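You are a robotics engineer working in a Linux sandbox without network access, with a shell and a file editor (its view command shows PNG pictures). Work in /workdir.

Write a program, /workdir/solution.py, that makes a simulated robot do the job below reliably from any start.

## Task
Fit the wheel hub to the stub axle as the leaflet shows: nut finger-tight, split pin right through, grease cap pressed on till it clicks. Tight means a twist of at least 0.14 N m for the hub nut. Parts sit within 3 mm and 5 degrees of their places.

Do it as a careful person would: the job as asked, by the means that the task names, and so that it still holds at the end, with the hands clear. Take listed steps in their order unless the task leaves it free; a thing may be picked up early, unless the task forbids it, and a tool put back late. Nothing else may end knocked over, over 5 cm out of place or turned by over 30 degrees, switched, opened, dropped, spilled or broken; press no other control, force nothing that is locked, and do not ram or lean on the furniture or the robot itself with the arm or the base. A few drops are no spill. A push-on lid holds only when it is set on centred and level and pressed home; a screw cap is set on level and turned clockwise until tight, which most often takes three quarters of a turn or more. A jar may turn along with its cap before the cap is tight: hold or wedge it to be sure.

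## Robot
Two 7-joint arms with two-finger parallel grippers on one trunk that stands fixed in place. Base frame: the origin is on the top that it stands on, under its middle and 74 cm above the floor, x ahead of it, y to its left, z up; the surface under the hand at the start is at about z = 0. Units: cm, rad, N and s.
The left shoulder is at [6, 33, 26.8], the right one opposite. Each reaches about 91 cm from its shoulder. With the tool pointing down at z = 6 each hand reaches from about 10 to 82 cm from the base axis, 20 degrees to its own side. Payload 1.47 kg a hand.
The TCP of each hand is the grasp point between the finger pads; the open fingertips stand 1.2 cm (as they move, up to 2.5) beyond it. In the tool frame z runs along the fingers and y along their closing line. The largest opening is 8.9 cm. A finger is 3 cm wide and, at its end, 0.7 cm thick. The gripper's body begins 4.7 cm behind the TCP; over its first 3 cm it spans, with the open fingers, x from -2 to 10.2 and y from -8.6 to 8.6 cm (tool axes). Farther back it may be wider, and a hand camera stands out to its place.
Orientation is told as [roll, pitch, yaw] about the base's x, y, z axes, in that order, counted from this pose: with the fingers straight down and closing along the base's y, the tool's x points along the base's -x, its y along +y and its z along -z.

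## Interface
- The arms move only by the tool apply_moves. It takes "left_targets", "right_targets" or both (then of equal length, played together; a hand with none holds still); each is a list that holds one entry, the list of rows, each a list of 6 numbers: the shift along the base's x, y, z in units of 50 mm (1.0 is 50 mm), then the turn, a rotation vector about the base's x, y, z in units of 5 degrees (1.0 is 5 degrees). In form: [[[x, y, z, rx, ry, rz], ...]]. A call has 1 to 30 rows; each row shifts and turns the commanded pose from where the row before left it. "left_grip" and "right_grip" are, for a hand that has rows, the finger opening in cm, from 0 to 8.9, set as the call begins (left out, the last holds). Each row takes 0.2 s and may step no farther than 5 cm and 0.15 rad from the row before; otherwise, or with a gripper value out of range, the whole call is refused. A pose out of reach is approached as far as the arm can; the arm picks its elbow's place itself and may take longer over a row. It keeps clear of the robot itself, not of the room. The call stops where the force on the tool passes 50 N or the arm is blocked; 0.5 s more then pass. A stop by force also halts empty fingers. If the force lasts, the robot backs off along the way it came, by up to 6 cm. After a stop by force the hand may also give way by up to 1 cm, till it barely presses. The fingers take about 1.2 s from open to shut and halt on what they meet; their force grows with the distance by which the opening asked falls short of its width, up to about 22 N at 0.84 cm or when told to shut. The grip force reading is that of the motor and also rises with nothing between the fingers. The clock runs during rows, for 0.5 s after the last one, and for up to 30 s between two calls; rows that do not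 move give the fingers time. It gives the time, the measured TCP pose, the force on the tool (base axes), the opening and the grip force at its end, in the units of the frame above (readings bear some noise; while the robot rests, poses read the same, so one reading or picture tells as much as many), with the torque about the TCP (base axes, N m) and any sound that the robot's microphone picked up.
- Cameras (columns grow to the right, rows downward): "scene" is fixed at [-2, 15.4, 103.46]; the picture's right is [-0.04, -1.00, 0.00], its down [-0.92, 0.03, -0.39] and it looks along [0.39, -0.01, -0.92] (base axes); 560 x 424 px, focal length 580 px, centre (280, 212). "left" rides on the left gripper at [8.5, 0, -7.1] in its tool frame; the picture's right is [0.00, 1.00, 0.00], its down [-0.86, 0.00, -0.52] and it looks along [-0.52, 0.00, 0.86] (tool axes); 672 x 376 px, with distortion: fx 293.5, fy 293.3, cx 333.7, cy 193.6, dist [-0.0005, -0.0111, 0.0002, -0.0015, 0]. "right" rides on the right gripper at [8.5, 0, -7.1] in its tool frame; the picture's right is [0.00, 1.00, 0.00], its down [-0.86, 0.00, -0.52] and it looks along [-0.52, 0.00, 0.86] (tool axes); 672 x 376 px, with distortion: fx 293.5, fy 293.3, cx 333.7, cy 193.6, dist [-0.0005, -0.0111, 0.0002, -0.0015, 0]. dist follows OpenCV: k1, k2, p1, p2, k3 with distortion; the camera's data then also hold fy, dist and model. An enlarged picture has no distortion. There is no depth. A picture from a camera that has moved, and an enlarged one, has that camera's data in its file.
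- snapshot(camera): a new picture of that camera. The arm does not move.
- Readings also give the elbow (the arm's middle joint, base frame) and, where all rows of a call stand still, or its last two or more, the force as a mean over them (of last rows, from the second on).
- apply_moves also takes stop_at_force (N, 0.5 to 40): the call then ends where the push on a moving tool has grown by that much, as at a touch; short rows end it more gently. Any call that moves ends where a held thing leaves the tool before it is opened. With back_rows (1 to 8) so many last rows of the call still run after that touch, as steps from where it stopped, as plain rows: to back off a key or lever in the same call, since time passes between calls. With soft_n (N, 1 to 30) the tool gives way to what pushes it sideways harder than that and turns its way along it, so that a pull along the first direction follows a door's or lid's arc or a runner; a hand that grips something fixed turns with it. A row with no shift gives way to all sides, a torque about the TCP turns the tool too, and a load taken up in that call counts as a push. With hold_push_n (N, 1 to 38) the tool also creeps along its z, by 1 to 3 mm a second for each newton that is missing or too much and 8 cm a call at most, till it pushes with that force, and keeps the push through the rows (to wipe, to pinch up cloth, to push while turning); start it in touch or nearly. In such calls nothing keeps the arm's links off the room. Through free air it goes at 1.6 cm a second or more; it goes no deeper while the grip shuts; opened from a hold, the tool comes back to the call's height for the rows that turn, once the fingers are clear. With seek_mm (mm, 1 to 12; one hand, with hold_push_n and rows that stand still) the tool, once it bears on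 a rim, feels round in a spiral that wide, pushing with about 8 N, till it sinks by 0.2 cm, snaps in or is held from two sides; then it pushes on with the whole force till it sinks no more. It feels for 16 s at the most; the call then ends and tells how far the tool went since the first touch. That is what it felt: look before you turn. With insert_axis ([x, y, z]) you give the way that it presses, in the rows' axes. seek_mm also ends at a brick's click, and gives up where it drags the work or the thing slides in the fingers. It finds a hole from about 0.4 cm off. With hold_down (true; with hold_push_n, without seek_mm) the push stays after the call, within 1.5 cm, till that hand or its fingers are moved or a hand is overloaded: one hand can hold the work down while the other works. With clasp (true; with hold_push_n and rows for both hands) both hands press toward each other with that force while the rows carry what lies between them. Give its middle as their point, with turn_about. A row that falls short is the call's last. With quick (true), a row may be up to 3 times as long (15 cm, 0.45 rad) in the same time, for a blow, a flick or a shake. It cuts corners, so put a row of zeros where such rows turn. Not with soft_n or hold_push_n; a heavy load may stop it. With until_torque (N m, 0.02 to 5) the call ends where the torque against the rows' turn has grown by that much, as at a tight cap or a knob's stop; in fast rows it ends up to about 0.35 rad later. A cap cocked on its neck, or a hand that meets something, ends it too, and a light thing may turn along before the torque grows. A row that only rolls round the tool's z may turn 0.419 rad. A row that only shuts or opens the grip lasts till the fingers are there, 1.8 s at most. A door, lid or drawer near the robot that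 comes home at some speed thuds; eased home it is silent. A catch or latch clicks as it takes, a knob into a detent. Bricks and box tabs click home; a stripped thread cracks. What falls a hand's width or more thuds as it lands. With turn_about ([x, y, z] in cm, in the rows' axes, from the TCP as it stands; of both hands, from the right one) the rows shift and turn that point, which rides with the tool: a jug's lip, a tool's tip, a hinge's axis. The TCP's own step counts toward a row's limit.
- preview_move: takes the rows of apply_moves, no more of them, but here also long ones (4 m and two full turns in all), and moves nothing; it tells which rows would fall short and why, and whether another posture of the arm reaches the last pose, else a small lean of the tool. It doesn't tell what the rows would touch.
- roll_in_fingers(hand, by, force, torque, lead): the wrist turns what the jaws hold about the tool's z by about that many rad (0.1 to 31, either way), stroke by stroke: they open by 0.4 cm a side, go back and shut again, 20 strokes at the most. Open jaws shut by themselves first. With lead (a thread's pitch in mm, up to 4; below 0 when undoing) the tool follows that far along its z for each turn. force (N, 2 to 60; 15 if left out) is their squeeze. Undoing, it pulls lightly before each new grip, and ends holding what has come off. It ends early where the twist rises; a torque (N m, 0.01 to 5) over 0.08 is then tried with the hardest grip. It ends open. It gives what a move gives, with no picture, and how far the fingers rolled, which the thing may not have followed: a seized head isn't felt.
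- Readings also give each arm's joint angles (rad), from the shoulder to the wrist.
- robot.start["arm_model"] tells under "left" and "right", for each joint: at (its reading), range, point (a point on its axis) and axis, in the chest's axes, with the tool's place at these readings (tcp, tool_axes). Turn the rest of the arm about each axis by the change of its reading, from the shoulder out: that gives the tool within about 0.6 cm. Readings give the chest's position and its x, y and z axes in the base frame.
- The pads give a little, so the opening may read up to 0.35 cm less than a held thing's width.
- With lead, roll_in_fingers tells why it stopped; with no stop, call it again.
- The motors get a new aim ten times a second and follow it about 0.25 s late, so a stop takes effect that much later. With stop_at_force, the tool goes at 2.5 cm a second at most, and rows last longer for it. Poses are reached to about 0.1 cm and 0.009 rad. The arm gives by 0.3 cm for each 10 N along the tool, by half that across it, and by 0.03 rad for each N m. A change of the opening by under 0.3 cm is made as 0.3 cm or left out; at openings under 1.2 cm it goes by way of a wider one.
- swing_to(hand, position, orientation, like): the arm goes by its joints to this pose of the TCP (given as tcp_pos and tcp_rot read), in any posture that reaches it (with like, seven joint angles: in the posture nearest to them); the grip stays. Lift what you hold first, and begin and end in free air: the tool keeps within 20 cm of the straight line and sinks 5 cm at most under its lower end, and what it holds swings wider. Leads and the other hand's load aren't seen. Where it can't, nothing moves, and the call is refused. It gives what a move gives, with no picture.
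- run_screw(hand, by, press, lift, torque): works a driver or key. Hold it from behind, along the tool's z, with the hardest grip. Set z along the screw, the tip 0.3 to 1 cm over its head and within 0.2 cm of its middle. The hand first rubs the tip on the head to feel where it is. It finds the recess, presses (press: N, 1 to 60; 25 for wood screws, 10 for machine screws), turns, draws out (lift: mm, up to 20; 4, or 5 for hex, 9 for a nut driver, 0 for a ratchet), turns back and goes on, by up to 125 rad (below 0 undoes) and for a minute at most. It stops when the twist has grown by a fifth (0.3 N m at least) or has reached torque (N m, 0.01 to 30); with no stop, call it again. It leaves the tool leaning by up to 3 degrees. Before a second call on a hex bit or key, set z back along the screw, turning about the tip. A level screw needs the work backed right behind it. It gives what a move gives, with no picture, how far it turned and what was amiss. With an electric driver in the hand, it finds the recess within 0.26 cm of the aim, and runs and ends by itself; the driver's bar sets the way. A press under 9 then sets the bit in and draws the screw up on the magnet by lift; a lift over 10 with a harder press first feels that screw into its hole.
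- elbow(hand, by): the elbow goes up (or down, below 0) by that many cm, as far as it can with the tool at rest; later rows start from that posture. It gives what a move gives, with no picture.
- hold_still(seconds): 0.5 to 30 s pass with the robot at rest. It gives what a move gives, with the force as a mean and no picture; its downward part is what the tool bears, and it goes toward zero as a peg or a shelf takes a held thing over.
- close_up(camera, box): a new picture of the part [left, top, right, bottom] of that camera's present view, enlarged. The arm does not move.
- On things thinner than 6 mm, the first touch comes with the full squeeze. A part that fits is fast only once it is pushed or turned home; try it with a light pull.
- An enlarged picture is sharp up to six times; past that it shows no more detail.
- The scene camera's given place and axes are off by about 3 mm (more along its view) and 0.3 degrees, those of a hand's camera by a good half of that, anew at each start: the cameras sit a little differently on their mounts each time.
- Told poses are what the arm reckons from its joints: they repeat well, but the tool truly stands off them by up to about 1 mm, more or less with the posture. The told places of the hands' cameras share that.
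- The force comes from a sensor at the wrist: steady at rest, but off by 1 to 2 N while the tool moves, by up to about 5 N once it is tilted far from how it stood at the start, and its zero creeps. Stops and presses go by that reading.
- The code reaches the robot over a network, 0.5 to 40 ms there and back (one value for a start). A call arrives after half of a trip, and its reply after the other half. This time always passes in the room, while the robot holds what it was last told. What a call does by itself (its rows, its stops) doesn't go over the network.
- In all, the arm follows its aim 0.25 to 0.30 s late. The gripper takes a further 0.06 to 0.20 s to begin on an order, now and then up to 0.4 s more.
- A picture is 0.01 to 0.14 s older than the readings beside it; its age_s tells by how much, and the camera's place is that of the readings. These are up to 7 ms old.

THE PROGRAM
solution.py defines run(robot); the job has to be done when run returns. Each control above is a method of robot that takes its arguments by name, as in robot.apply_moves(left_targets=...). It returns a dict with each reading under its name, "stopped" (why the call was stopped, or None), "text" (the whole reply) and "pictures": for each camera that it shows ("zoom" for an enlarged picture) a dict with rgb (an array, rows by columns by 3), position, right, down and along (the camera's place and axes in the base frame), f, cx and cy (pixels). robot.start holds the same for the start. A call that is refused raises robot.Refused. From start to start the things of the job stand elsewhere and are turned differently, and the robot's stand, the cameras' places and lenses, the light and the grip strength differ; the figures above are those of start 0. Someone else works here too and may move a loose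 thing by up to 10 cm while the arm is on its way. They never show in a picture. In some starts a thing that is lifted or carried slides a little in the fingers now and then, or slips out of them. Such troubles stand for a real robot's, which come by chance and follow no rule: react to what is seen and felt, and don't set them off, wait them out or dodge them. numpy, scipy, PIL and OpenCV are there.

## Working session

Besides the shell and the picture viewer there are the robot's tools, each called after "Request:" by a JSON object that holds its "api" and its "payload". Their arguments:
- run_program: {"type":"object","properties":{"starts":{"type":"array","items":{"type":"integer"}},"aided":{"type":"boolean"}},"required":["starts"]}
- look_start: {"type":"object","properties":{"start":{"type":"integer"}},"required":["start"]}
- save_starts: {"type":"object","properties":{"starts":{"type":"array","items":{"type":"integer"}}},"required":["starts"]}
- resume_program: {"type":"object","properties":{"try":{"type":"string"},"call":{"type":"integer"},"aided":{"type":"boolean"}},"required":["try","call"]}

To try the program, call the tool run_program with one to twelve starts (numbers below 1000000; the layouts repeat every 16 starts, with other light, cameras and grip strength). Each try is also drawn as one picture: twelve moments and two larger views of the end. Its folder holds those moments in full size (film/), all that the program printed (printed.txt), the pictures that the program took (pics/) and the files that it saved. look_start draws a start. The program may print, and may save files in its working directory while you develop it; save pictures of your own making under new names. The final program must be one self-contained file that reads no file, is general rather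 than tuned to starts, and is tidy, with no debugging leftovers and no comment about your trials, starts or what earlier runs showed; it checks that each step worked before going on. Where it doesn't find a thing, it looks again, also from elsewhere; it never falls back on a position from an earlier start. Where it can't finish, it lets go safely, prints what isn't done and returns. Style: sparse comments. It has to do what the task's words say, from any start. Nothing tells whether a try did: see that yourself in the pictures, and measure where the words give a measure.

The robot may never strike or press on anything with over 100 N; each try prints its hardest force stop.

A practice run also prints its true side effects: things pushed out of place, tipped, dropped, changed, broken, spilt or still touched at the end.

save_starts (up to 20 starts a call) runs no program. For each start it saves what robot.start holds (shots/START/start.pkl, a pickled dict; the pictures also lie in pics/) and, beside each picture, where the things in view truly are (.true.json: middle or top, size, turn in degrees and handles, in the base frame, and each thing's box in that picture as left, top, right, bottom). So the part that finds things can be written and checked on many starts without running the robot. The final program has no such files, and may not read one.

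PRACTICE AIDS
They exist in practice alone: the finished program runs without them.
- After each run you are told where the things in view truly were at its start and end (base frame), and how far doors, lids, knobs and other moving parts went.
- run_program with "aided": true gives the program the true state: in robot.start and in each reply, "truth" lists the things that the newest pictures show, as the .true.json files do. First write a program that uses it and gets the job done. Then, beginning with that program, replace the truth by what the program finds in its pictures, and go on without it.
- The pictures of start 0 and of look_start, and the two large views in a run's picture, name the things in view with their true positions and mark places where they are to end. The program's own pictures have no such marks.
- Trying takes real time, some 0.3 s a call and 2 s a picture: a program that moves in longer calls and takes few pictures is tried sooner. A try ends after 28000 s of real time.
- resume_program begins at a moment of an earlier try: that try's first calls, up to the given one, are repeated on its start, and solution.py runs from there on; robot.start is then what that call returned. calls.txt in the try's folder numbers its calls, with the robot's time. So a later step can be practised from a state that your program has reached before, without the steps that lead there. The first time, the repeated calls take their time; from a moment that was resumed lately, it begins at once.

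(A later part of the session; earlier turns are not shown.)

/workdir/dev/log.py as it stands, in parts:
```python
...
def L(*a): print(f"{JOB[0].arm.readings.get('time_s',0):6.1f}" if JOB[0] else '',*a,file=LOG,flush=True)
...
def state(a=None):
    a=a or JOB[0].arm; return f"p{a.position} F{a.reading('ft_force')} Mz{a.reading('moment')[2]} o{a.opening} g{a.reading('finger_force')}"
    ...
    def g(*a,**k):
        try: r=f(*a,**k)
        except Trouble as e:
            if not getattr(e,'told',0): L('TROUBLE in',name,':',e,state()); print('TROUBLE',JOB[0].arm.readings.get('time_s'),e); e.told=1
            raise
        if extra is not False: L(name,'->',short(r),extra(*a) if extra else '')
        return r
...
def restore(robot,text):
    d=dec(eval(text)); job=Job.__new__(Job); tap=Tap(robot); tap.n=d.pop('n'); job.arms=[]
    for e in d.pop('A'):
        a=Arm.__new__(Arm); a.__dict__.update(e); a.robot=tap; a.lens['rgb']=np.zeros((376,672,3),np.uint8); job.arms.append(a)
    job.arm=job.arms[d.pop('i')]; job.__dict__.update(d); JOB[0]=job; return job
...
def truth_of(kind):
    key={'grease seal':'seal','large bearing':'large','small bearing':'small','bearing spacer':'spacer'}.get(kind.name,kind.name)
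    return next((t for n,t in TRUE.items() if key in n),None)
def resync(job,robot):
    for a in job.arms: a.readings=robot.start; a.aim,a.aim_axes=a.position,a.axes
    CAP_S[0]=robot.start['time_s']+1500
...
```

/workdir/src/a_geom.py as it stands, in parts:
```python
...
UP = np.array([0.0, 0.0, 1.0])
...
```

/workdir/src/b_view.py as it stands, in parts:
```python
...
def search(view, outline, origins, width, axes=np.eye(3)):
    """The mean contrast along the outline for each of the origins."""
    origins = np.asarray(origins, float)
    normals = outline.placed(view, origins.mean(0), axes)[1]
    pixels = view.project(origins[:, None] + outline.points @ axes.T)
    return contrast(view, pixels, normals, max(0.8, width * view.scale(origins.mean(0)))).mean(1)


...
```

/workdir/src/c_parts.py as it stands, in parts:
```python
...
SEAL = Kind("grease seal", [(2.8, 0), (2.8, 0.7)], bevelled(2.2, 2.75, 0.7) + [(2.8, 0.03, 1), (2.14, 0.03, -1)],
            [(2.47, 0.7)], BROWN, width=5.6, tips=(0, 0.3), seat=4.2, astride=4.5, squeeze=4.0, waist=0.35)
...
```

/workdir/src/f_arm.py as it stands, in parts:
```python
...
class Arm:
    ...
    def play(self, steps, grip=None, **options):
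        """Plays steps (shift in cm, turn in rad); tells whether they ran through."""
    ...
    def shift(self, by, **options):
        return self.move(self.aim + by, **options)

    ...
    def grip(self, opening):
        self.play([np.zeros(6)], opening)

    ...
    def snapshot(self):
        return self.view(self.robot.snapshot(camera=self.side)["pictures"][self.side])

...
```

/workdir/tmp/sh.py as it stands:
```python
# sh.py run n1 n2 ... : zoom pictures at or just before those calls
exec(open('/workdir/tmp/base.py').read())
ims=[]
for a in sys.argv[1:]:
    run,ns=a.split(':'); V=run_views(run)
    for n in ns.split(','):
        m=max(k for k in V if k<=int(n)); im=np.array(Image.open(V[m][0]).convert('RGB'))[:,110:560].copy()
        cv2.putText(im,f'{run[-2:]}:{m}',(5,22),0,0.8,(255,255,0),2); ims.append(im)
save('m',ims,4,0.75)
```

Request:
{"api": "run_program", "payload": {"starts": [83,84,85,86,87,88,89,90], "aided": true}}

```text
start 83: the program ran to its end; ended at 800 s after 497 calls; force stops 0; side effects: none; picture: runs/049_start83/film.png
truly, at the start (base frame, cm): brown grease seal middle [14.5, 24.8, 0.4], turned -71.0 degrees; large taper bearing middle [37.4, 47.8, 0.8], turned 4.0 degrees; black bearing spacer middle [30.0, 44.7, 1.1], turned 105.0 degrees; wheel hub middle [29.5, 33.2, 2.7], turned -29.0 degrees; small taper bearing middle [19.7, 61.1, 0.7], turned -19.0 degrees; thrust washer middle [22.0, 3.4, 1.5], turned -118.0 degrees; slotted nut lock middle [11.5, -4.0, 0.9], turned -28.0 degrees; split pin middle [19.0, -2.0, 1.5], turned -118.0 degrees; orange centring ring middle [25.1, -12.9, 0.5], turned 69.0 degrees; hub nut middle [4.7, 17.2, 0.5], turned -38.0 degrees; grease cap middle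 [20.3, 13.5, 1.9], turned -40.0 degrees; leaflet middle [52.9, 17.7, 13.3], turned -100.0 degrees; ribbed parts rest middle [20.4, 0.5, 0.7], turned -118.0 degrees
truly, at the end (base frame, cm): wheel hub middle [25.0, 23.0, 7.8], turned -89.0 degrees; small taper bearing middle [25.0, 23.0, 9.5], turned -81.0 degrees; thrust washer middle [25.0, 23.0, 10.4], turned 7.0 degrees; slotted nut lock middle [25.0, 23.1, 11.9], turned 29.0 degrees; split pin middle [24.9, 23.2, 12.2], turned -90.0 degrees; orange centring ring middle [25.0, 22.9, 8.6], turned 133.0 degrees; grease cap middle [25.0, 23.0, 11.6], turned 49.0 degrees
TROUBLE 109.7 a part slipped out of the fingers
TROUBLE 131.2 hack large bearing
TROUBLE 396.0 hack thrust washer
TROUBLE 637.6 hack split pin

start 84: the program ran to its end; ended at 1193 s after 690 calls; force stops 0; side effects: none; picture: runs/049_start84/film.png
truly, at the start (base frame, cm): brown grease seal middle [21.5, -21.1, 0.4], turned -90.0 degrees; large taper bearing middle [18.7, -1.3, 0.8], turned -144.0 degrees; black bearing spacer middle [17.5, -10.9, 1.1], turned -33.0 degrees; wheel hub middle [33.2, -4.7, 2.7], turned 96.0 degrees; small taper bearing middle [14.2, 13.0, 0.7], turned 156.0 degrees; thrust washer middle [58.4, -31.8, 1.5], turned -52.0 degrees; slotted nut lock middle [42.3, -43.3, 0.9], turned 137.0 degrees; split pin middle [62.2, -36.7, 1.5], turned -52.0 degrees; orange centring ring middle [74.3, -28.6, 0.5], turned 37.0 degrees; hub nut middle [42.0, -36.3, 0.5], turned -85.0 degrees; grease cap middle [33.7, -28.4, 1.9], turned -53.0 degrees; leaflet middle [58.0, 4.6, 13.3], turned -50.0 degrees
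truly, at the end (base frame, cm): brown grease seal middle [36.2, -15.6, 5.1], turned -129.0 degrees; large taper bearing middle [18.7, -1.3, 0.8], turned -144.0 degrees; black bearing spacer middle [17.5, -10.9, 1.1], turned -33.0 degrees; wheel hub middle [33.2, -4.7, 2.7], turned 96.0 degrees; small taper bearing middle [14.2, 13.0, 0.7], turned 156.0 degrees; thrust washer middle [58.4, -31.8, 1.5], turned -52.0 degrees; slotted nut lock middle [42.3, -43.3, 0.9], turned 137.0 degrees; split pin middle [62.2, -36.7, 1.5], turned -52.0 degrees; orange centring ring middle [74.3, -28.6, 0.5], turned 37.0 degrees; hub nut middle [42.0, -36.3, 0.5], turned -85.0 degrees; grease cap middle [33.7, -28.4, 1.9], turned -53.0 degrees
TROUBLE 97.1 the fingers missed the grease seal
TROUBLE 156.9 a part slipped out of the fingers
TROUBLE 733.3 the grease seal was not found
TROUBLE 972.2 the right arm was held up on its way
TROUBLE 972.2 the right arm was held up on its way
TROUBLE 972.2 the right arm was held up on its way
TROUBLE 1153.7 the right arm was held up on its way
TROUBLE 1185.8 the grease seal was not found
Stopped: the grease seal was not found. Not fitted: grease seal, large bearing, bearing spacer, wheel hub, small bearing, thrust washer, hub nut, nut lock, split pin, centring ring, grease cap.

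start 85: the program ran to its end; ended at 1865 s after 1001 calls; force stops 0; side effects: none; picture: runs/049_start85/film.png
truly, at the start (base frame, cm): brown grease seal middle [26.1, 48.0, 0.4], turned 19.0 degrees; large taper bearing middle [44.4, 38.7, 0.8], turned 136.0 degrees; black bearing spacer middle [26.3, 36.0, 1.1], turned -104.0 degrees; wheel hub middle [49.8, 24.4, 2.7], turned 132.0 degrees; small taper bearing middle [60.0, 33.7, 0.7], turned 122.0 degrees; thrust washer middle [13.9, 8.5, 1.5], turned -114.0 degrees; slotted nut lock middle [12.4, 16.3, 0.9], turned 165.0 degrees; orange centring ring middle [40.1, 8.9, 0.5], turned 174.0 degrees; hub nut middle [37.2, 27.0, 0.5], turned -26.0 degrees; grease cap middle [24.3, 13.6, 1.9], turned -123.0 degrees; leaflet middle [54.7, -0.2, 13.3], turned -132.0 degrees; ribbed parts rest middle [12.6, 5.5, 0.7], turned -114.0 degrees
truly, at the end (base frame, cm): wheel hub middle [33.9, 19.8, 7.8], turned 137.0 degrees; split pin middle [34.0, 20.0, 12.2], turned -133.0 degrees; orange centring ring middle [33.9, 19.9, 8.6], turned -134.0 degrees; grease cap middle [33.9, 19.8, 11.6], turned -39.0 degrees
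TROUBLE 173.3 hack bearing spacer
TROUBLE 364.9 hack thrust washer
TROUBLE 573.0 hack nut lock
TROUBLE 809.8 hack split pin
TROUBLE 1313.8 the split pin could not be stood upright

start 86: the program ran to its end; ended at 944 s after 580 calls; force stops 0; side effects: none; picture: runs/049_start86/film.png
truly, at the start (base frame, cm): brown grease seal middle [17.1, -1.2, 0.4], turned 71.0 degrees; large taper bearing middle [44.1, -20.9, 0.8], turned -22.0 degrees; black bearing spacer middle [25.9, -20.8, 1.1], turned 67.0 degrees; wheel hub middle [30.1, -6.7, 2.7], turned -142.0 degrees; small taper bearing middle [37.8, 0.9, 0.7], turned 130.0 degrees; thrust washer middle [64.8, -20.6, 1.5], turned -39.0 degrees; slotted nut lock middle [35.4, -38.2, 0.9], turned 5.0 degrees; split pin middle [69.6, -24.6, 1.5], turned -39.0 degrees; orange centring ring middle [58.0, -26.3, 0.5], turned -162.0 degrees; hub nut middle [36.7, -25.7, 0.5], turned -160.0 degrees; grease cap middle [48.8, -13.5, 1.9], turned -60.0 degrees; leaflet middle [54.7, 10.0, 13.3], turned -50.0 degrees
truly, at the end (base frame, cm): brown grease seal middle [36.8, -15.5, 4.6], turned 22.0 degrees; large taper bearing middle [36.8, -15.6, 5.8], turned -118.0 degrees; black bearing spacer middle [36.8, -15.6, 7.6], turned 37.0 degrees; wheel hub middle [36.8, -15.6, 7.8], turned 137.0 degrees; small taper bearing middle [36.8, -15.6, 9.5], turned -94.0 degrees; thrust washer middle [36.8, -15.5, 10.4], turned 69.0 degrees; slotted nut lock middle [36.8, -15.6, 11.9], turned 15.0 degrees; orange centring ring middle [36.8, -15.6, 8.6], turned -114.0 degrees; hub nut middle [36.8, -15.6, 11.2], turned -15.0 degrees; grease cap middle [36.8, -15.6, 11.6], turned -65.0 degrees
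TROUBLE 224.6 hack small bearing
TROUBLE 365.6 hack thrust washer
TROUBLE 422.3 a part slipped out of the fingers
TROUBLE 627.9 hack nut lock
TROUBLE 701.5 hack split pin
TROUBLE 752.7 a part slipped out of the fingers

start 87: the program ran to its end; ended at 1755 s after 921 calls; force stops 0; side effects: none; picture: runs/049_start87/film.png
truly, at the start (base frame, cm): brown grease seal middle [26.7, -18.1, 0.4], turned 151.0 degrees; large taper bearing middle [17.2, -29.1, 0.8], turned -137.0 degrees; black bearing spacer middle [11.5, -19.3, 1.1], turned -115.0 degrees; wheel hub middle [27.9, 3.3, 2.7], turned 34.0 degrees; small taper bearing middle [14.9, -3.3, 0.7], turned 116.0 degrees; thrust washer middle [50.9, -18.5, 1.5], turned -17.0 degrees; slotted nut lock middle [38.1, -4.1, 0.9], turned 54.0 degrees; split pin middle [56.9, -20.2, 1.5], turned -17.0 degrees; orange centring ring middle [72.2, -32.8, 0.5], turned 132.0 degrees; hub nut middle [35.2, -33.4, 0.5], turned 145.0 degrees; grease cap middle [39.2, -26.3, 1.9], turned 57.0 degrees; leaflet middle [62.0, -1.6, 13.3], turned -52.0 degrees; ribbed parts rest middle [54.1, -19.4, 0.7], turned -17.0 degrees
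truly, at the end (base frame, cm): wheel hub middle [36.8, -15.6, 7.8], turned -43.0 degrees; small taper bearing middle [36.8, -15.6, 9.5], turned 99.0 degrees; thrust washer middle [36.8, -15.6, 10.4], turned 57.0 degrees; slotted nut lock middle [36.7, -15.6, 11.9], turned -45.0 degrees; split pin middle [38.7, -20.9, 1.0], turned -152.0 degrees; grease cap middle [39.3, -26.3, 1.9], turned 58.0 degrees
TROUBLE 90.2 a part slipped out of the fingers
TROUBLE 186.3 the hand could not get at the large bearing
TROUBLE 241.8 a part slipped out of the fingers
TROUBLE 526.2 a part slipped out of the fingers
TROUBLE 626.8 a part slipped out of the fingers
TROUBLE 700.8 hack thrust washer
TROUBLE 904.0 the fingers missed the nut lock
TROUBLE 994.2 hack nut lock
TROUBLE 1071.8 hack split pin
TROUBLE 1142.2 the split pin is not right through its hole
TROUBLE 1315.0 the right arm was held up on its way
TROUBLE 1315.0 the right arm was held up on its way
TROUBLE 1499.6 there is no room to take the split pin
TROUBLE 1730.4 there is no room to take the split pin
Stopped: there is no room to take the split pin. Not fitted: split pin, centring ring, grease cap.

start 88: the program ran to its end; ended at 2204 s after 1046 calls; force stops 0; side effects: none; picture: runs/049_start88/film.png
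truly, at the start (base frame, cm): brown grease seal middle [23.2, 19.7, 0.4], turned -66.0 degrees; large taper bearing middle [25.2, -19.8, 0.8], turned 165.0 degrees; black bearing spacer middle [16.3, -23.6, 1.1], turned 88.0 degrees; wheel hub middle [23.7, 0.9, 2.7], turned 83.0 degrees; small taper bearing middle [45.5, -4.4, 0.7], turned -126.0 degrees; thrust washer middle [43.4, -23.3, 1.5], turned -36.0 degrees; slotted nut lock middle [69.7, -32.2, 0.9], turned 18.0 degrees; split pin middle [48.3, -27.0, 1.5], turned -36.0 degrees; orange centring ring middle [45.6, -39.5, 0.5], turned 99.0 degrees; hub nut middle [36.5, -30.7, 0.5], turned -22.0 degrees; grease cap middle [50.9, -16.2, 1.9], turned 118.0 degrees; leaflet middle [60.0, 1.4, 13.3], turned -45.0 degrees; ribbed parts rest middle [46.0, -25.3, 0.7], turned -36.0 degrees
truly, at the end (base frame, cm): brown grease seal middle [36.7, -15.5, 4.6], turned -122.0 degrees; wheel hub middle [36.7, -15.5, 7.8], turned 137.0 degrees; small taper bearing middle [36.8, -15.5, 9.5], turned -1.0 degrees; thrust washer middle [41.3, -24.4, 1.1], turned -32.0 degrees; slotted nut lock middle [69.7, -32.2, 0.9], turned 18.0 degrees; split pin middle [48.2, -27.1, 1.5], turned -36.0 degrees; orange centring ring middle [45.6, -39.5, 0.5], turned 99.0 degrees; hub nut middle [41.1, -34.4, 0.5], turned -23.0 degrees; grease cap middle [50.9, -16.2, 1.9], turned 118.0 degrees; ribbed parts rest middle [45.9, -25.3, 0.7], turned -36.0 degrees; leaflet middle [60.0, 1.4, 13.3], turned -45.0 degrees
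TROUBLE 128.3 hack large bearing
TROUBLE 185.6 a part slipped out of the fingers
TROUBLE 935.5 the large bearing was not found
TROUBLE 1614.8 the fingers missed the thrust washer
TROUBLE 1681.2 the fingers did not get round the part
TROUBLE 2051.7 the thrust washer could not be stood upright
TROUBLE 2114.4 the fingers did not get round the part
CRASH RuntimeError('time cap')

start 89: the program ran to its end; ended at 2212 s after 1093 calls; force stops 0; side effects: none; picture: runs/049_start89/film.png
truly, at the start (base frame, cm): brown grease seal middle [34.9, 4.3, 0.4], turned 55.0 degrees; large taper bearing middle [22.2, -32.1, 0.8], turned -173.0 degrees; black bearing spacer middle [12.2, -4.9, 1.1], turned 98.0 degrees; wheel hub middle [25.9, -16.5, 2.7], turned -117.0 degrees; small taper bearing middle [38.8, -13.9, 0.7], turned 120.0 degrees; thrust washer middle [28.6, -48.0, 1.5], turned -83.0 degrees; slotted nut lock middle [46.7, -21.7, 0.9], turned 75.0 degrees; split pin middle [29.4, -54.1, 1.5], turned -83.0 degrees; orange centring ring middle [26.4, -69.3, 0.5], turned -119.0 degrees; hub nut middle [17.5, -39.2, 0.5], turned -50.0 degrees; grease cap middle [37.3, -35.9, 1.9], turned -126.0 degrees; leaflet middle [63.9, -18.9, 13.3], turned -86.0 degrees
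truly, at the end (base frame, cm): brown grease seal middle [35.0, -27.0, 4.6], turned 21.0 degrees; black bearing spacer middle [35.0, -27.0, 7.6], turned 73.0 degrees; wheel hub middle [35.0, -27.0, 7.8], turned -179.0 degrees; small taper bearing middle [35.0, -27.0, 9.5], turned 11.0 degrees; thrust washer middle [35.0, -27.0, 10.4], turned 123.0 degrees; slotted nut lock middle [35.0, -26.9, 11.9], turned -30.0 degrees; split pin middle [34.9, -26.7, 12.2], turned -90.0 degrees; orange centring ring middle [35.0, -27.0, 8.6], turned -55.0 degrees; hub nut middle [35.0, -27.0, 11.2], turned 0.0 degrees; grease cap middle [36.8, -34.5, 3.1], turned -171.0 degrees; leaflet middle [63.9, -18.9, 13.3], turned -86.0 degrees; ribbed parts rest middle [29.1, -51.3, 0.7], turned -83.0 degrees
TROUBLE 170.7 the large bearing does not sit in its place
TROUBLE 249.4 a part slipped out of the fingers
TROUBLE 352.1 a part slipped out of the fingers
TROUBLE 392.5 hack small bearing
TROUBLE 461.7 hack thrust washer
TROUBLE 726.4 hack nut lock
TROUBLE 872.1 hack grease cap
TROUBLE 1522.2 the fingers did not get round the part
CRASH RuntimeError('time cap')

start 90: the program ran to its end; ended at 1886 s after 929 calls; force stops 0; side effects: none; picture: runs/049_start90/film.png
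truly, at the start (base frame, cm): brown grease seal middle [9.9, 9.3, 0.4], turned 87.0 degrees; large taper bearing middle [19.2, -23.9, 0.8], turned -95.0 degrees; black bearing spacer middle [16.3, -13.0, 1.1], turned -49.0 degrees; wheel hub middle [21.5, 1.5, 2.7], turned 74.0 degrees; small taper bearing middle [21.1, 19.9, 0.7], turned -66.0 degrees; thrust washer middle [53.2, -28.7, 1.5], turned -75.0 degrees; slotted nut lock middle [23.4, -34.4, 0.9], turned 36.0 degrees; split pin middle [54.7, -34.7, 1.5], turned -75.0 degrees; orange centring ring middle [48.6, -48.4, 0.5], turned 129.0 degrees; hub nut middle [34.9, -21.6, 0.5], turned 110.0 degrees; grease cap middle [44.9, -19.7, 1.9], turned 90.0 degrees; leaflet middle [52.8, 0.4, 13.3], turned -43.0 degrees; ribbed parts rest middle [54.0, -31.9, 0.7], turned -75.0 degrees
truly, at the end (base frame, cm): wheel hub middle [29.7, -15.6, 7.8], turned 47.0 degrees; small taper bearing middle [29.7, -15.6, 9.5], turned 174.0 degrees; slotted nut lock middle [23.5, -35.0, 0.9], turned 39.0 degrees; split pin middle [54.7, -34.7, 1.5], turned -75.0 degrees; orange centring ring middle [48.6, -48.4, 0.5], turned 129.0 degrees; hub nut middle [34.9, -21.6, 0.5], turned 110.0 degrees
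TROUBLE 147.5 a part slipped out of the fingers
TROUBLE 320.0 hack small bearing
TROUBLE 616.5 the right arm was held up on its way
TROUBLE 616.5 the right arm was held up on its way
TROUBLE 616.5 the right arm was held up on its way
TROUBLE 616.5 the right arm was held up on its way
TROUBLE 616.5 the right arm was held up on its way
TROUBLE 616.5 the right arm was held up on its way
TROUBLE 616.5 the right arm was held up on its way
TROUBLE 616.5 the right arm was held up on its way
TROUBLE 616.5 the right arm was held up on its way
TROUBLE 850.6 the thrust washer cannot be taken where it was seen
TROUBLE 1219.1 the left arm was held up on its way
TROUBLE 1219.1 the left arm was held up on its way
TROUBLE 1219.1 the left arm was held up on its way
TROUBLE 1240.3 the fingers did not get round the part
TROUBLE 1246.5 the left arm was held up on its way
TROUBLE 1246.5 the left arm was held up on its way
TROUBLE 1246.5 the left arm was held up on its way
TROUBLE 1402.3 the left arm was held up on its way
TROUBLE 1402.3 the left arm was held up on its way
TROUBLE 1402.3 the left arm was held up on its way
TROUBLE 1409.0 the left arm was held up on its way
TROUBLE 1409.0 the left arm was held up on its way
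TROUBLE 1409.0 the left arm was held up on its way
TROUBLE 1510.8 the thrust washer was not found
TROUBLE 1863.8 the left arm was held up on its way
TROUBLE 1863.8 the left arm was held up on its way
TROUBLE 1863.8 the left arm was held up on its way
TROUBLE 1863.8 there is no room to take the thrust washer
Stopped: there is no room to take the thrust washer. Not fitted: thrust washer, hub nut, nut lock, split pin, centring ring, grease cap.
```

```bash
cd /workdir; dev/lg 049_start84 60 330 230 | head -40; grep -h "tight way" runs/049*/log.txt | awk '{print int($5)}' | sort -n | uniq -c
```

```text
 62.1 note #45<bearing spacer [17.55 -10.79 0.01] -0.0 q0.87>
 62.1 note #46<grease seal [21.55 -20.98 0.02] -0.0 q0.85>
 62.1 look_round #46 missing ['large bearing','wheel hub','small bearing']
 68.2 note #50<wheel hub [33.27 -4.77 0.03] 4.6 q0.63>
 68.2 note #51<large bearing [18.73 -1.31 -0.01] 0.0 q0.88>
 68.2 look_round #51 missing ['small bearing']
 74.1 note #55<small bearing [14.34 12.9 -0.] 0.0 q0.85>
 74.1 look_round #55 missing []
 74.1 state grease seal #55
 74.1 plan_grasp -> <right turn 220 lean 0.1 shift 0> 
 85.5 approach -> <grease seal [21.58 -21.08 0.11] -0.0 q0.94> <right turn 220 lean 0.1 shift 0> #59 TRUE [21.5,-21.1,0.4] z[0.0,0.7] yaw -90.0 tilt 0
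 89.0 #62 [21.65,-21.0,2.02] F [-0.3,0.2,0.9] ['st 16: touch']
 97.1 TROUBLE in pick : the fingers missed the grease seal p[22.24 -20.5 9.66] F[-0.3 0.2 -0.1] Mz0.01 o7.07 g0.0
 98.8 put_back #67
 125.7 fit_stray -> <grease seal [14.17 -17.85 -0.02] 95.1 q0.74 t1> #85 n3 at [14.45 -17.78 1.] span 3.5
 125.7 track_down -> <grease seal [14.17 -17.85 -0.02] 95.1 q0.74 t1> #85 TRUE [14.2,-17.9,0.4] z[0.0,0.7] yaw -93.0 tilt 0
 125.7 plan_grasp -> <right turn 240 lean 0.2 shift 0> 
 125.7 plan_grasp -> <right turn 240 lean 0.2 shift 0> 
 136.1 approach -> <grease seal [14.18 -17.81 0.08] 0.0 q0.94> <right turn 240 lean 0.2 shift 0> #88 TRUE [14.2,-17.9,0.4] z[0.0,0.7] yaw -93.0 tilt 0
 139.7 #91 [14.33,-17.5,2.12] F [0.2,0.0,0.8] ['st 16: touch']
 147.8 pick -> <hold [0.02 0. 2.82] pitch -11.3 yaw -0.2> p[15.12 -16.11 9.97] F[-0.3 0.1 -0.2] Mz0.01 o4.07 g1.9
 153.2 measure_hold -> <hold [0.01 -0.02 2.82] pitch -11.5 yaw -0.2> #100 A0.79[36.82 -15.47 13.88]t0 B0.77[36.88 -15.44 13.92]t1 o4.07 g2.0 was [0.02 0. 2.82] TRUE [36.8,-15.5,14.2] z[13.8,14.6] yaw -123.0 tilt 0
 155.0 #103 [37.37,-15.2,14.28] F [-0.1,0.1,0.1] ['st 9: the held thing left the tool']
 156.9 TROUBLE in lower : a part slipped out of the fingers p[37.37 -15.2 14.28] F[-0.1 0.1 0.1] Mz0.02 o4.0 g0.0
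 158.7 put_back #104
 162.6 axle_in -> [36.81 -15.56 0.05] from [36.81 -15.54 0.05]
 162.6 on_axle False #109 A0.54[36.66 -15.42 5.87]t16 B0.33[36.71 -15.41 5.76]t15 TRUE [36.2,-15.6,5.1] z[4.0,6.3] yaw -129.0 tilt 11
 183.8 fit_stray -> <grease seal [55.8 -31.8 1.] 0.0 q0.00> #123 n3 at [55.8 -31.8 1.] span 1.3
 200.1 fit_stray -> <grease seal [60.99 -31.65 1.] 0.0 q0.00> #133 n3 at [60.99 -31.65 1.] span 1.7
 212.3 fit_stray -> <grease seal [58.9 -36.18 1.] 0.0 q0.00> #139 n3 at [58.9 -36.18 1.] span 1.8
 241.1 fit_stray -> <grease seal [35.69 -15.53 4.34] 11.1 q0.14 t3> #154 n3 at [39.99 -12.35 6.] span 4.5
 260.7 fit_stray -> <grease seal [35.86 -15.63 4.97] 89.8 q0.15 t10> #163 n3 at [40. -18.72 6.] span 4.5
 279.9 fit_stray -> <grease seal [36.09 -15.4 5.13] -87.5 q0.23 t29> #171 n3 at [33.63 -12.35 6.] span 4.5
 299.9 fit_stray -> <grease seal [35.94 -15.68 5.42] -119.1 q0.18 t26> #179 n3 at [33.63 -18.72 6.] span 4.5
 325.0 fit_stray -> <grease seal [56.57 -33.6 1.] 0.0 q0.00> #192 n3 at [56.57 -33.6 1.] span 1.9
      2 -23
      1 -19
      9 -7
      1 -3
      4 -2
     10 -1
      4 0
```

```bash
cd /workdir && dev/rl 049_start85 809 1900 200 | grep -v "^ *[0-9.]* #" | head -70
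```

```text
 809.8 HACK DROP split pin way 4/9
 809.8 !! insert_pin : hack split pin p[27.73 12.63 18.95] F[-0.2 -0.3 0.7] o1.99 g0.1
 815.5 pin_in_hole -0.12 #481A0.04[32.87 19.1 12.09]t1 B0.06[32.85 19.12 12.09]t14TRUE [31.2,4.1,0.3] z[-0.3,1.0] yaw 83.0 tilt 90
 834.8 track_down -> <split pin [31.49 5.69 0.22] -97.9 q0.69 t20> #493 TRUE [31.2,4.1,0.3] z[-0.3,1.0] yaw 83.0 tilt 90
 834.8 plan_snatch -> <left [31.25 4.15 2.61] [82.78 0.] w1.0 [0. 0.]> 
 872.6 set_down #508 at [25.88 -0.94 2.56] [82.78 0.]
 872.6 turn_up -> [26. 0. 0.27] #508p[25.82 -0.91 9.67] F[-0.3 -0.2 0.8] o2.28 g0.0
 893.3 track_down -> <split pin [26.19 0.58 0.47] -100.6 q0.62 t28> #521 TRUE [25.8,-1.0,0.3] z[-0.3,1.0] yaw 83.0 tilt 90
 893.3 plan_snatch -> <left [25.89 -0.94 2.47] [81.55 0.] w1.0 [0. 0.]> 
 929.5 set_down #535 at [25.86 -0.93 2.51] [81.55 0.]
 929.5 turn_up -> [26. 0. 0.54] #535p[25.85 -0.87 9.72] F[-0.4 -0.4 1.5] o2.28 g0.0
 954.7 track_down -> <split pin [26.17 0.64 0.3] -97.7 q0.62 t22> #554 TRUE [25.8,-0.9,0.3] z[-0.3,1.0] yaw 81.0 tilt 90
 954.7 plan_snatch -> <left [25.91 -0.89 2.52] [-97.49 0.] w1.0 [0. 0.]> 
 998.2 set_down #570 at [26.88 0.37 2.51] [22.51 0.]
 998.2 turn_up -> [26. 0. 0.42] #570p[26.89 0.41 9.66] F[-0.3 -0.1 0.8] o2.28 g0.0
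1023.8 track_down -> <split pin [25.46 -0.31 0.32] 23.4 q0.70 t15> #587 TRUE [26.9,0.4,0.3] z[-0.3,1.0] yaw -157.0 tilt 90
1023.8 plan_snatch -> <left [26.88 0.33 2.44] [-157.25 0.] w1.0 [0. 0.]> 
1063.7 set_down #602 at [25.13 -0.37 2.51] [22.75 0.]
1063.7 turn_up -> [26. 0. 0.48] #602p[25.09 -0.31 9.64] F[-0.4 -0.5 0.9] o2.28 g0.0
1086.3 track_down -> <split pin [26.53 0.14 0.33] -157.7 q0.68 t8> #615 TRUE [25.0,-0.4,0.3] z[-0.3,1.0] yaw 22.0 tilt 90
1086.3 plan_snatch -> <left [25.09 -0.45 2.44] [22.57 0.] w1.0 [0. 0.]> 
1124.1 set_down #629 at [25.13 -0.37 2.51] [22.57 0.]
1124.1 turn_up -> [26. 0. 0.49] #629p[25.08 -0.33 9.61] F[-0.2 -0.7 0.9] o2.28 g0.1
1148.2 track_down -> <split pin [26.64 0.22 0.32] -157.5 q0.69 t11> #644 TRUE [25.1,-0.3,0.3] z[-0.3,1.0] yaw 23.0 tilt 90
1148.2 plan_snatch -> <left [25.2 -0.36 2.42] [-157.04 0.] w1.0 [0. 0.]> 
1188.0 set_down #659 at [26.87 0.37 2.51] [22.96 0.]
1188.0 turn_up -> [26. 0. 0.49] #659p[26.74 0.38 9.68] F[-0.2 -0.6 1.] o2.28 g0.0
1211.3 track_down -> <split pin [25.43 -0.37 0.34] 25.0 q0.71 t17> #673 TRUE [26.8,0.4,0.3] z[-0.3,1.0] yaw -157.0 tilt 90
1211.3 plan_snatch -> <left [26.84 0.3 2.62] [23.95 0.] w1.0 [0. 0.]> 
1249.2 set_down #686 at [26.86 0.38 2.65] [23.95 0.]
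1249.2 turn_up -> [26. 0. 0.43] #686p[26.79 0.4 9.67] F[-0.2 -0.6 1.1] o2.28 g0.1
1274.9 track_down -> <split pin [25.48 -0.3 0.3] 24.5 q0.71 t14> #703 TRUE [26.9,0.4,0.3] z[-0.3,1.0] yaw -156.0 tilt 90
1274.9 plan_snatch -> <left [28.72 1.17 2.4] [-156.18 0.] w1.0 [0. 0.]> 
1313.8 set_down #716 at [23.73 -1.01 2.89] [23.82 -11.46]
1313.8 turn_up -> [26. 0. 0.33] #716p[24.95 -0.49 10.18] F[-0.1 -0.7 0.4] o2.28 g0.2
1313.8 !! recover : the split pin could not be stood upright p[24.95 -0.49 10.18] F[-0.1 -0.7 0.4] o2.28 g0.2
1320.6 pin_in_hole -0.12 #721A0.02[32.92 18.89 12.09]t0 B0.06[32.84 19.13 12.09]t14TRUE [24.9,-0.5,0.3] z[-0.3,1.0] yaw 24.0 tilt 90
1339.5 track_down -> <split pin [26.38 0.12 0.34] -156.0 q0.63 t8> #733 TRUE [24.9,-0.5,0.3] z[-0.3,1.0] yaw 24.0 tilt 90
1339.5 plan_snatch -> <left [24.95 -0.51 2.45] [24.26 0.] w1.0 [0. 0.]> 
1378.5 set_down #748 at [25.14 -0.39 2.51] [24.26 0.]
1378.5 turn_up -> [26. 0. 0.49] #748p[25.16 -0.31 9.59] F[-0.1 -0.9 0.6] o2.28 g0.1
1401.9 track_down -> <split pin [26.66 0.24 0.26] -156.4 q0.69 t14> #762 TRUE [25.1,-0.3,0.3] z[-0.3,1.0] yaw 24.0 tilt 90
1401.9 plan_snatch -> <left [25.23 -0.36 2.39] [-155.9 0.] w1.0 [0. 0.]> 
1441.2 set_down #776 at [26.86 0.39 2.51] [24.1 0.]
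1441.2 turn_up -> [26. 0. 0.48] #776p[26.81 0.36 9.67] F[-0.2 -1. 0.2] o2.28 g0.1
1468.5 track_down -> <split pin [25.39 -0.22 0.31] 22.7 q0.70 t20> #795 TRUE [26.9,0.4,0.3] z[-0.3,1.0] yaw -156.0 tilt 90
1468.5 plan_snatch -> <left [26.84 0.36 2.42] [-156.39 0.] w1.0 [0. 0.]> 
1507.7 set_down #809 at [25.13 -0.38 2.51] [23.61 0.]
1507.7 turn_up -> [26. 0. 0.48] #809p[25.09 -0.28 9.66] F[-0.2 -0.6 0.3] o2.28 g0.0
1533.3 track_down -> <split pin [26.54 0.2 0.34] -158.7 q0.71 t18> #825 TRUE [25.0,-0.3,0.3] z[-0.3,1.0] yaw 23.0 tilt 90
1533.3 plan_snatch -> <left [25.67 -0.12 2.88] [-157.52 -34.38] w1.0 [0. 0.]> 
1576.2 set_down #841 at [25.59 -0.16 2.87] [22.48 -17.19]
1576.2 turn_up -> [26. 0. 0.4] #841p[27.44 0.65 9.99] F[-0.3 -0.9 0.6] o2.28 g0.0
1601.7 track_down -> <split pin [25.38 -0.27 0.31] 23.8 q0.69 t6> #856 TRUE [26.8,0.4,0.3] z[-0.3,1.0] yaw -156.0 tilt 90
1601.7 plan_snatch -> <left [26.8 0.36 2.41] [23.83 0.] w1.0 [0. 0.]> 
1639.8 set_down #870 at [26.86 0.39 2.51] [23.83 0.]
1639.8 turn_up -> [26. 0. 0.49] #870p[26.86 0.44 9.69] F[0.1 -0.6 0.6] o2.28 g0.0
1662.6 track_down -> <split pin [25.45 -0.29 0.34] 23.6 q0.68 t6> #883 TRUE [26.9,0.4,0.3] z[-0.3,1.0] yaw -156.0 tilt 90
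1662.6 plan_snatch -> <left [28.71 1.13 2.44] [-156.57 0.] w1.0 [0. 0.]> 
1701.5 set_down #896 at [23.72 -0.99 2.83] [23.43 -11.46]
1701.5 turn_up -> [26. 0. 0.27] #896p[24.97 -0.43 10.16] F[0. -0.7 0.2] o2.28 g0.1
1727.9 track_down -> <split pin [26.35 0.45 0.03] -148.1 q0.83 t14> #913 TRUE [24.9,-0.3,0.2] z[0.0,0.3] yaw 32.0 tilt 0
1746.6 pick -> <hold [-1.22 -0. 2.56] pitch 8.6 yaw -0.1> p[26.11 0.33 9.65] F[0.3 -0.5 0.6] o0.96 g27.6
1768.5 insert_pin p[32.13 17.86 18.99] F[0.1 -0.6 0.8] o1.88 g0.1
1772.7 pin_in_hole -> <split pin [32.84 18.38 12.09] 51.0 q0.47> 0.37 #942A0.23[32.82 18.42 12.09]t0 B0.47[32.84 18.38 12.09]t16TRUE [33.7,19.6,12.3] z[11.8,12.8] yaw -133.0 tilt 12
1787.2 push #950
1788.9 pin_in_hole -> <split pin [32.96 18.76 12.09] 47.1 q0.77> 0.05 #953A0.53[32.98 18.76 12.09]t0 B0.77[32.96 18.76 12.09]t15TRUE [34.0,20.0,12.2] z[12.0,12.5] yaw -133.0 tilt 15
1788.9 fit ======== split pin #953
1806.6 pick -> <hold [0.01 -0. 2.34] pitch 0.0 yaw 0.0> p[40.1 8.9 9.42] F[0.1 -0.6 0.8] o5.88 g26.7
1815.6 lower foot [-0.02 -0. 10.5] p[33.96 19.82 12.92] F[0.3 -0.6 0.7] o5.88 g27.1
```

```bash
cd /workdir && for f in runs/0{3[5-9],4[0-9]}_start*/log.txt; do awk -v f=$f '/======== grease seal/{exit} /pick ->/{p=$0} /TROUBLE.*slipped/{print substr(f,6,11), $1, $4, $13,$14,$15,$16, "|", substr(p,1,70)}' $f; done | sed 's/  */ /g' | cut -c1-150; ls runs/0{3[5-9],4[0-9]}_start*/log.txt | wc -l
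```

```text
043_start51 259.3 lower p[24.9 23.05 14.1 ] | 250.2 pick -> <hold [ 0.94 -0. 2.69] pitch -17.1 yaw 0.1> p[15.97 
043_start52 92.0 pick p[ 21.57 -21.08 2.57] | 
043_start59 107.3 pick p[ 37.97 -34.12 2.56] | 
044_start49 109.4 travel p[ 23.79 -15.29 19.71] | 106.4 pick -> <hold [0.85 0. 2.67] pitch -16.7 yaw 0.2> p[ 11.6 -1
044_start62 82.5 pick p[22.04 26.31 2.72] F[-0.3 | 
044_start62 115.0 lower p[34.43 19.57 14.2 ] | 107.6 pick -> <hold [ 0.04 -0. 2.8 ] pitch -11.4 yaw -0.1> p[23.06
044_start64 81.7 pick p[30.35 34.11 2.54] F[ | 
046_start75 106.8 pick p[ 38.1 -34.24 2.51] | 
046_start77 86.2 pick p[ 14.82 -13.9 2.69] | 
047_start77 101.3 lower p[29.9 -8.27 14.32] F[ | 91.5 pick -> <hold [-0.06 -0. 2.71] pitch -5.5 yaw 0.0> p[ 15.11 
047_start81 108.4 lower p[ 33.73 -18.82 14.1 | 97.2 pick -> <hold [0.04 0. 2.81] pitch -11.4 yaw -0.3> p[ 11.49 -
049_start83 109.7 lower p[25.01 22.98 13.03] F[ | 99.4 pick -> <hold [ 0.89 -0. 2.75] pitch -16.8 yaw 0.1> p[16.15 
049_start84 156.9 lower p[ 37.37 -15.2 14.28] | 147.8 pick -> <hold [0.02 0. 2.82] pitch -11.3 yaw -0.2> p[ 15.12 -
049_start87 90.2 pick p[ 26.67 -18.21 2.5 | 
75
```

```bash
cd /workdir && cat > tmp/sealstat.py <<'E'
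import glob,re,collections
C=collections.defaultdict(list)
for f in sorted(glob.glob('/workdir/runs/0[2-9]*_start*/log.txt')):
    pitch=None; meas=None
    for l in open(f):
        if '======== grease seal' in l or 'state large' in l: break
        m=re.search(r'pick -> <hold \[\s*(\S+).*?pitch (\S+)',l)
        if m: pitch=round(float(m.group(2))/5.7); sh=float(m.group(1)); meas=None
        if 'measure_hold' in l: meas=l
        if pitch is not None and meas and ('lower ->' in l or 'TROUBLE in lower' in l):
            C[pitch].append(('X' if 'TROUBLE' in l else '.',f[14:25],sh,re.search(r' g(\S+) was',meas).group(1) if ' was' in meas else '')); pitch=None
for k in sorted(C): print(k,len(C[k]),''.join(x[0] for x in C[k]),[x[1:] for x in C[k] if x[0]=='X'])
print([ (x[0],x[1][4:],x[2],x[3]) for k in C if k for x in C[k]][-40:])
E
python3 tmp/sealstat.py; dev/lg 049_start83 85 125 200
```

```text
-3 5 ..X.X [('043_start51', 0.94, '2.9'), ('049_start83', 0.89, '2.4')]
-2 5 X..XX [('044_start62', 0.04, '2.3'), ('047_start81', 0.04, '2.5'), ('049_start84', 0.02, '2.0')]
-1 7 ......X [('047_start77', -0.06, '1.9')]
0 50 .................................................. []
[('.', 'start33', -0.35, '2.0'), ('.', 'start33', -0.41, '2.3'), ('.', 'start58', -0.11, '2.1'), ('.', 'start49', 0.06, '2.1'), ('.', 'start52', 0.08, '2.3'), ('.', 'start61', -0.09, '2.4'), ('X', 'start77', -0.06, '1.9'), ('.', 'start35', 0.87, '1.7'), ('.', 'start35', 0.81, '1.8'), ('X', 'start51', 0.94, '2.9'), ('.', 'start65', 0.84, '2.3'), ('X', 'start83', 0.89, '2.4'), ('X', 'start62', 0.04, '2.3'), ('.', 'start81', 0.02, '2.4'), ('.', 'start78', -0.05, '2.1'), ('X', 'start81', 0.04, '2.5'), ('X', 'start84', 0.02, '2.0')]
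 86.8 approach -> <grease seal [14.58 24.77 0.04] 0.0 q0.96> <left turn 140 lean 0.3 shift -0.8> #60 TRUE [14.5,24.8,0.4] z[0.0,0.7] yaw -71.0 tilt 0
 91.5 #64 [14.38,24.86,2.23] F [0.5,-0.5,1.0] ['st 14: touch']
 99.4 pick -> <hold [0.89 -0. 2.75] pitch -16.8 yaw 0.1> p[16.15 23.39 9.89] F[0.3 -0.2 0.2] Mz0.0 o4.09 g2.5
 105.1 measure_hold -> <hold [0.87 0. 2.76] pitch -17.0 yaw 0.1> #73 A0.69[25.03 23.02 13.79]t0 B0.72[24.99 23.05 13.76]t0 o4.09 g2.4 was [0.89 -0. 2.75] TRUE [25.0,23.0,14.1] z[13.7,14.5] yaw -62.0 t
 106.9 #76 [25.01,22.98,13.03] F [0.5,-0.4,0.0] ['st 13: the held thing left the tool']
 109.7 TROUBLE in lower : a part slipped out of the fingers p[25.01 22.98 13.03] F[0.5 -0.4 0.] Mz0.0 o3.95 g0.2
 111.5 put_back #77
 114.4 axle_in -> [25.05 23.01 0.01] from [25.04 22.99 0.01]
 114.4 on_axle -> <grease seal [25.05 23.01 4.27] 0.0 q0.69> True #80 A0.75[25.06 23. 4.4]t2 B0.74[25.06 23.01 4.41]t2 TRUE [25.0,23.0,4.6] z[4.2,4.9] yaw -18.0 tilt 0
 114.4 fit ======== grease seal #80
 114.4 state large bearing #80
 114.4 plan_grasp -> <left WALL turn 150 lean -0.65 shift 1> 
 120.6 approach -> <large bearing [37.45 47.8 0.05] -0.0 q0.87> <left WALL turn 150 lean -0.65 shift 1> #84 TRUE [37.4,47.8,0.8] z[0.0,1.5] yaw 4.0 tilt 0
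```

```bash
cd /workdir && python3 tmp/sh.py 049_start84:100,109 049_start83:73 049_start85:72 2>&1 | tail -3; grep -m1 measure_hold runs/049_start85/log.txt | cut -c1-140
```

```text
  97.2 measure_hold -> <hold [-0.01  0.    2.52] pitch 0.2 yaw 0.0> #69 A0.79[33.94 19.8  13.81]t0 B0.79[33.95 19.8  13.82]t0 o4.0 g3.1 was 
```

View /workdir/tmp/m.png

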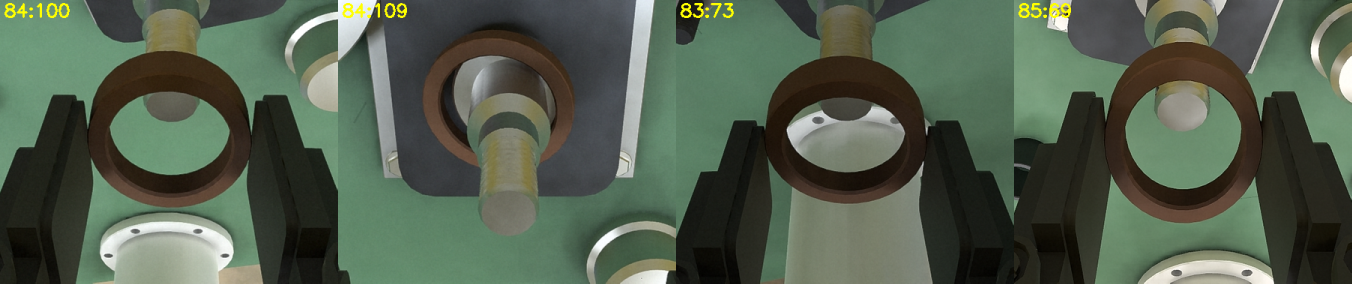

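```bash
cd /workdir && sed -n 98,106p runs/049_start84/calls.txt | cut -c1-220; cat > dev/exp_seal.py <<'E'

def run(robot):
    job=restore(robot,STATE); resync(job,robot); arm=job.arm
    def show(tag):
        arm.snapshot(); t=truth_of(SEAL); L('EXP',tag,state(),t['centre'],t['foot_top_z'],t['tilt'],t['yaw'],t['size'])
    try:
        show('start'); arm.play([np.zeros(6)]*25); show('waited')
        for i in range(16):
            arm.shift(-0.3*UP,step=0.3); show(i)
    except Dropped: show('dropped')
E
dev/rs 049_start84 greaseseal dev/exp_seal.py
```

```text
98 152.5 s apply_moves
99 153.2 s apply_moves
100 153.3 s close_up
101 154.2 s apply_moves
102 155.0 s apply_moves
103 156.9 s apply_moves
104 158.7 s apply_moves
105 159.6 s apply_moves
106 161.1 s apply_moves
runs/049_start84/state_greaseseal.txt call 55
```

Request:
{"api": "resume_program", "payload": {"try": "049_start84", "call": 101, "aided": true}}

```text
start 84: the program ran to its end; ended at 164 s after 13 calls; force stops 0; side effects: none; picture: runs/050_start84/film.png
truly, at the start (base frame, cm): brown grease seal middle [21.5, -21.1, 0.4], turned -90.0 degrees; large taper bearing middle [18.7, -1.3, 0.8], turned -144.0 degrees; black bearing spacer middle [17.5, -10.9, 1.1], turned -33.0 degrees; wheel hub middle [33.2, -4.7, 2.7], turned 96.0 degrees; small taper bearing middle [14.2, 13.0, 0.7], turned 156.0 degrees; thrust washer middle [58.4, -31.8, 1.5], turned -52.0 degrees; slotted nut lock middle [42.3, -43.3, 0.9], turned 137.0 degrees; split pin middle [62.2, -36.7, 1.5], turned -52.0 degrees; orange centring ring middle [74.3, -28.6, 0.5], turned 37.0 degrees; hub nut middle [42.0, -36.3, 0.5], turned -85.0 degrees; grease cap middle [33.7, -28.4, 1.9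], turned -53.0 degrees; leaflet middle [58.0, 4.6, 13.3], turned -50.0 degrees
truly, at the end (base frame, cm): brown grease seal middle [36.8, -15.6, 4.7], turned -126.0 degrees; large taper bearing middle [18.7, -1.3, 0.8], turned -144.0 degrees; black bearing spacer middle [17.5, -10.9, 1.1], turned -33.0 degrees; wheel hub middle [33.2, -4.7, 2.7], turned 96.0 degrees; small taper bearing middle [14.2, 13.0, 0.7], turned 156.0 degrees; thrust washer middle [58.4, -31.8, 1.5], turned -52.0 degrees; slotted nut lock middle [42.3, -43.3, 0.9], turned 137.0 degrees; split pin middle [62.2, -36.7, 1.5], turned -52.0 degrees; orange centring ring middle [74.3, -28.6, 0.5], turned 37.0 degrees; hub nut middle [42.0, -36.3, 0.5], turned -85.0 degrees; grease cap middle [33.7, -28.4, 1.9], turned -53.0 degrees; leaflet middle [58.0, 4.6, 13.3], turned -50.0 degrees; ribbed parts rest middle [60.4, -34.4, 0.7], turned -52.0 degrees
```

```bash
cd /workdir && cat runs/050_start84/log.txt | sed 's/  */ /g' | cut -c1-170
```

```text
 154.2 EXP start p[ 37.32 -15.19 16.64] F[-0.3 0.1 -0.1] Mz0.01 o4.07 g1.8 [36.8, -15.5, 14.2] [13.8, 14.6] 0 -123.0 [5.6, 5.6, 0.7]
 159.8 EXP waited p[ 37.32 -15.19 16.64] F[-0.2 0.2 0. ] Mz0.01 o4.07 g2.1 [36.8, -15.5, 14.2] [13.8, 14.6] 0 -123.0 [5.6, 5.6, 0.7]
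 160.8 EXP 0 p[ 37.32 -15.2 16.28] F[-0.1 -0.1 0.1] Mz0.0 o4.07 g2.3 [36.8, -15.5, 13.8] [13.4, 14.2] 0 -123.0 [5.6, 5.6, 0.7]
 161.8 EXP 1 p[ 37.32 -15.22 16.02] F[-0.5 0.1 -0.1] Mz0.02 o4.07 g2.2 [36.8, -15.5, 13.6] [13.2, 14.0] 0 -123.0 [5.6, 5.6, 0.7]
 162.7 EXP 2 p[ 37.32 -15.18 15.71] F[-0.3 0.4 0.1] Mz0.01 o4.07 g1.9 [36.8, -15.5, 13.3] [12.9, 13.7] 0 -123.0 [5.6, 5.6, 0.7]
 163.7 EXP 3 p[ 37.31 -15.2 15.39] F[0. 0. 0.] Mz0.0 o5.0 g19.6 [36.8, -15.5, 12.9] [12.5, 13.3] 1 -124.0 [5.6, 5.6, 0.7]
 163.7 #67 apply_moves [37.32, -15.19, 15.32] F [-0.2, 0.0, 0.2] ['stopped in row 2 (right hand): the held thing left the tool']
 164.2 EXP dropped p[ 37.32 -15.19 15.32] F[-0.2 0. 0.2] Mz0.0 o4.0 g0.0 [36.8, -15.6, 4.7] [4.1, 5.3] 3 -126.0 [5.6, 5.6, 0.7]
```

```bash
cd /workdir && cat > dev/exp_seal.py <<'E'

def run(robot):
    job=restore(robot,STATE); resync(job,robot); arm=job.arm
    def show(tag):
        arm.snapshot(); t=truth_of(SEAL); L('EXP',tag,state(),t['centre'],t['foot_top_z'],t['tilt'],t['yaw'])
    try:
        show('start')
        for o in (5.0,5.0,4.7,4.4):
            arm.grip(o); show(f'grip {o}')
            arm.shift(-3*UP,step=0.3); show('down'); arm.shift(3*UP,step=0.3); show('up')
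    except Dropped: show('dropped')
E
dev/rs 049_start84 greaseseal dev/exp_seal.py; grep -n "def tip_reach" -A4 src/*.py; grep -h -m1 "lower ->" runs/049_start85/log.txt
```

```text
runs/049_start84/state_greaseseal.txt call 55
src/a_geom.py:83:def tip_reach(opening):
src/a_geom.py-84-    """How far the fingertips stand beyond the TCP."""
src/a_geom.py-85-    return np.sqrt(5.5 ** 2 - (opening / 2 - 0.9) ** 2) - 2.98
src/a_geom.py-86-
src/a_geom.py-87-
 104.7 lower -> None foot [-0.02  0.01  5.98] p[33.96 19.81  8.54] F[-0.3 -0.1  0. ] Mz0.01 o5.59 g28.4
```

Request:
{"api": "resume_program", "payload": {"try": "049_start84", "call": 101, "aided": true}}

```text
start 84: the program ran to its end; ended at 179 s after 25 calls; force stops 0; side effects: none; picture: runs/051_start84/film.png
truly, at the start (base frame, cm): brown grease seal middle [21.5, -21.1, 0.4], turned -90.0 degrees; large taper bearing middle [18.7, -1.3, 0.8], turned -144.0 degrees; black bearing spacer middle [17.5, -10.9, 1.1], turned -33.0 degrees; wheel hub middle [33.2, -4.7, 2.7], turned 96.0 degrees; small taper bearing middle [14.2, 13.0, 0.7], turned 156.0 degrees; thrust washer middle [58.4, -31.8, 1.5], turned -52.0 degrees; slotted nut lock middle [42.3, -43.3, 0.9], turned 137.0 degrees; split pin middle [62.2, -36.7, 1.5], turned -52.0 degrees; orange centring ring middle [74.3, -28.6, 0.5], turned 37.0 degrees; hub nut middle [42.0, -36.3, 0.5], turned -85.0 degrees; grease cap middle [33.7, -28.4, 1.9], turned -53.0 degrees; leaflet middle [58.0, 4.6, 13.3], turned -50.0 degrees
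truly, at the end (base frame, cm): brown grease seal middle [36.7, -15.7, 5.0], turned -116.0 degrees; large taper bearing middle [18.7, -1.3, 0.8], turned -144.0 degrees; black bearing spacer middle [17.5, -10.9, 1.1], turned -33.0 degrees; wheel hub middle [33.2, -4.7, 2.7], turned 96.0 degrees; small taper bearing middle [14.2, 13.0, 0.7], turned 156.0 degrees; slotted nut lock middle [42.3, -43.3, 0.9], turned 137.0 degrees; orange centring ring middle [74.3, -28.6, 0.5], turned 37.0 degrees; hub nut middle [42.0, -36.3, 0.5], turned -85.0 degrees; grease cap middle [33.7, -28.4, 1.9], turned -53.0 degrees; leaflet middle [58.0, 4.6, 13.3], turned -50.0 degrees; ribbed parts rest middle [60.4, -34.4, 0.7], turned -52.0 degrees
```

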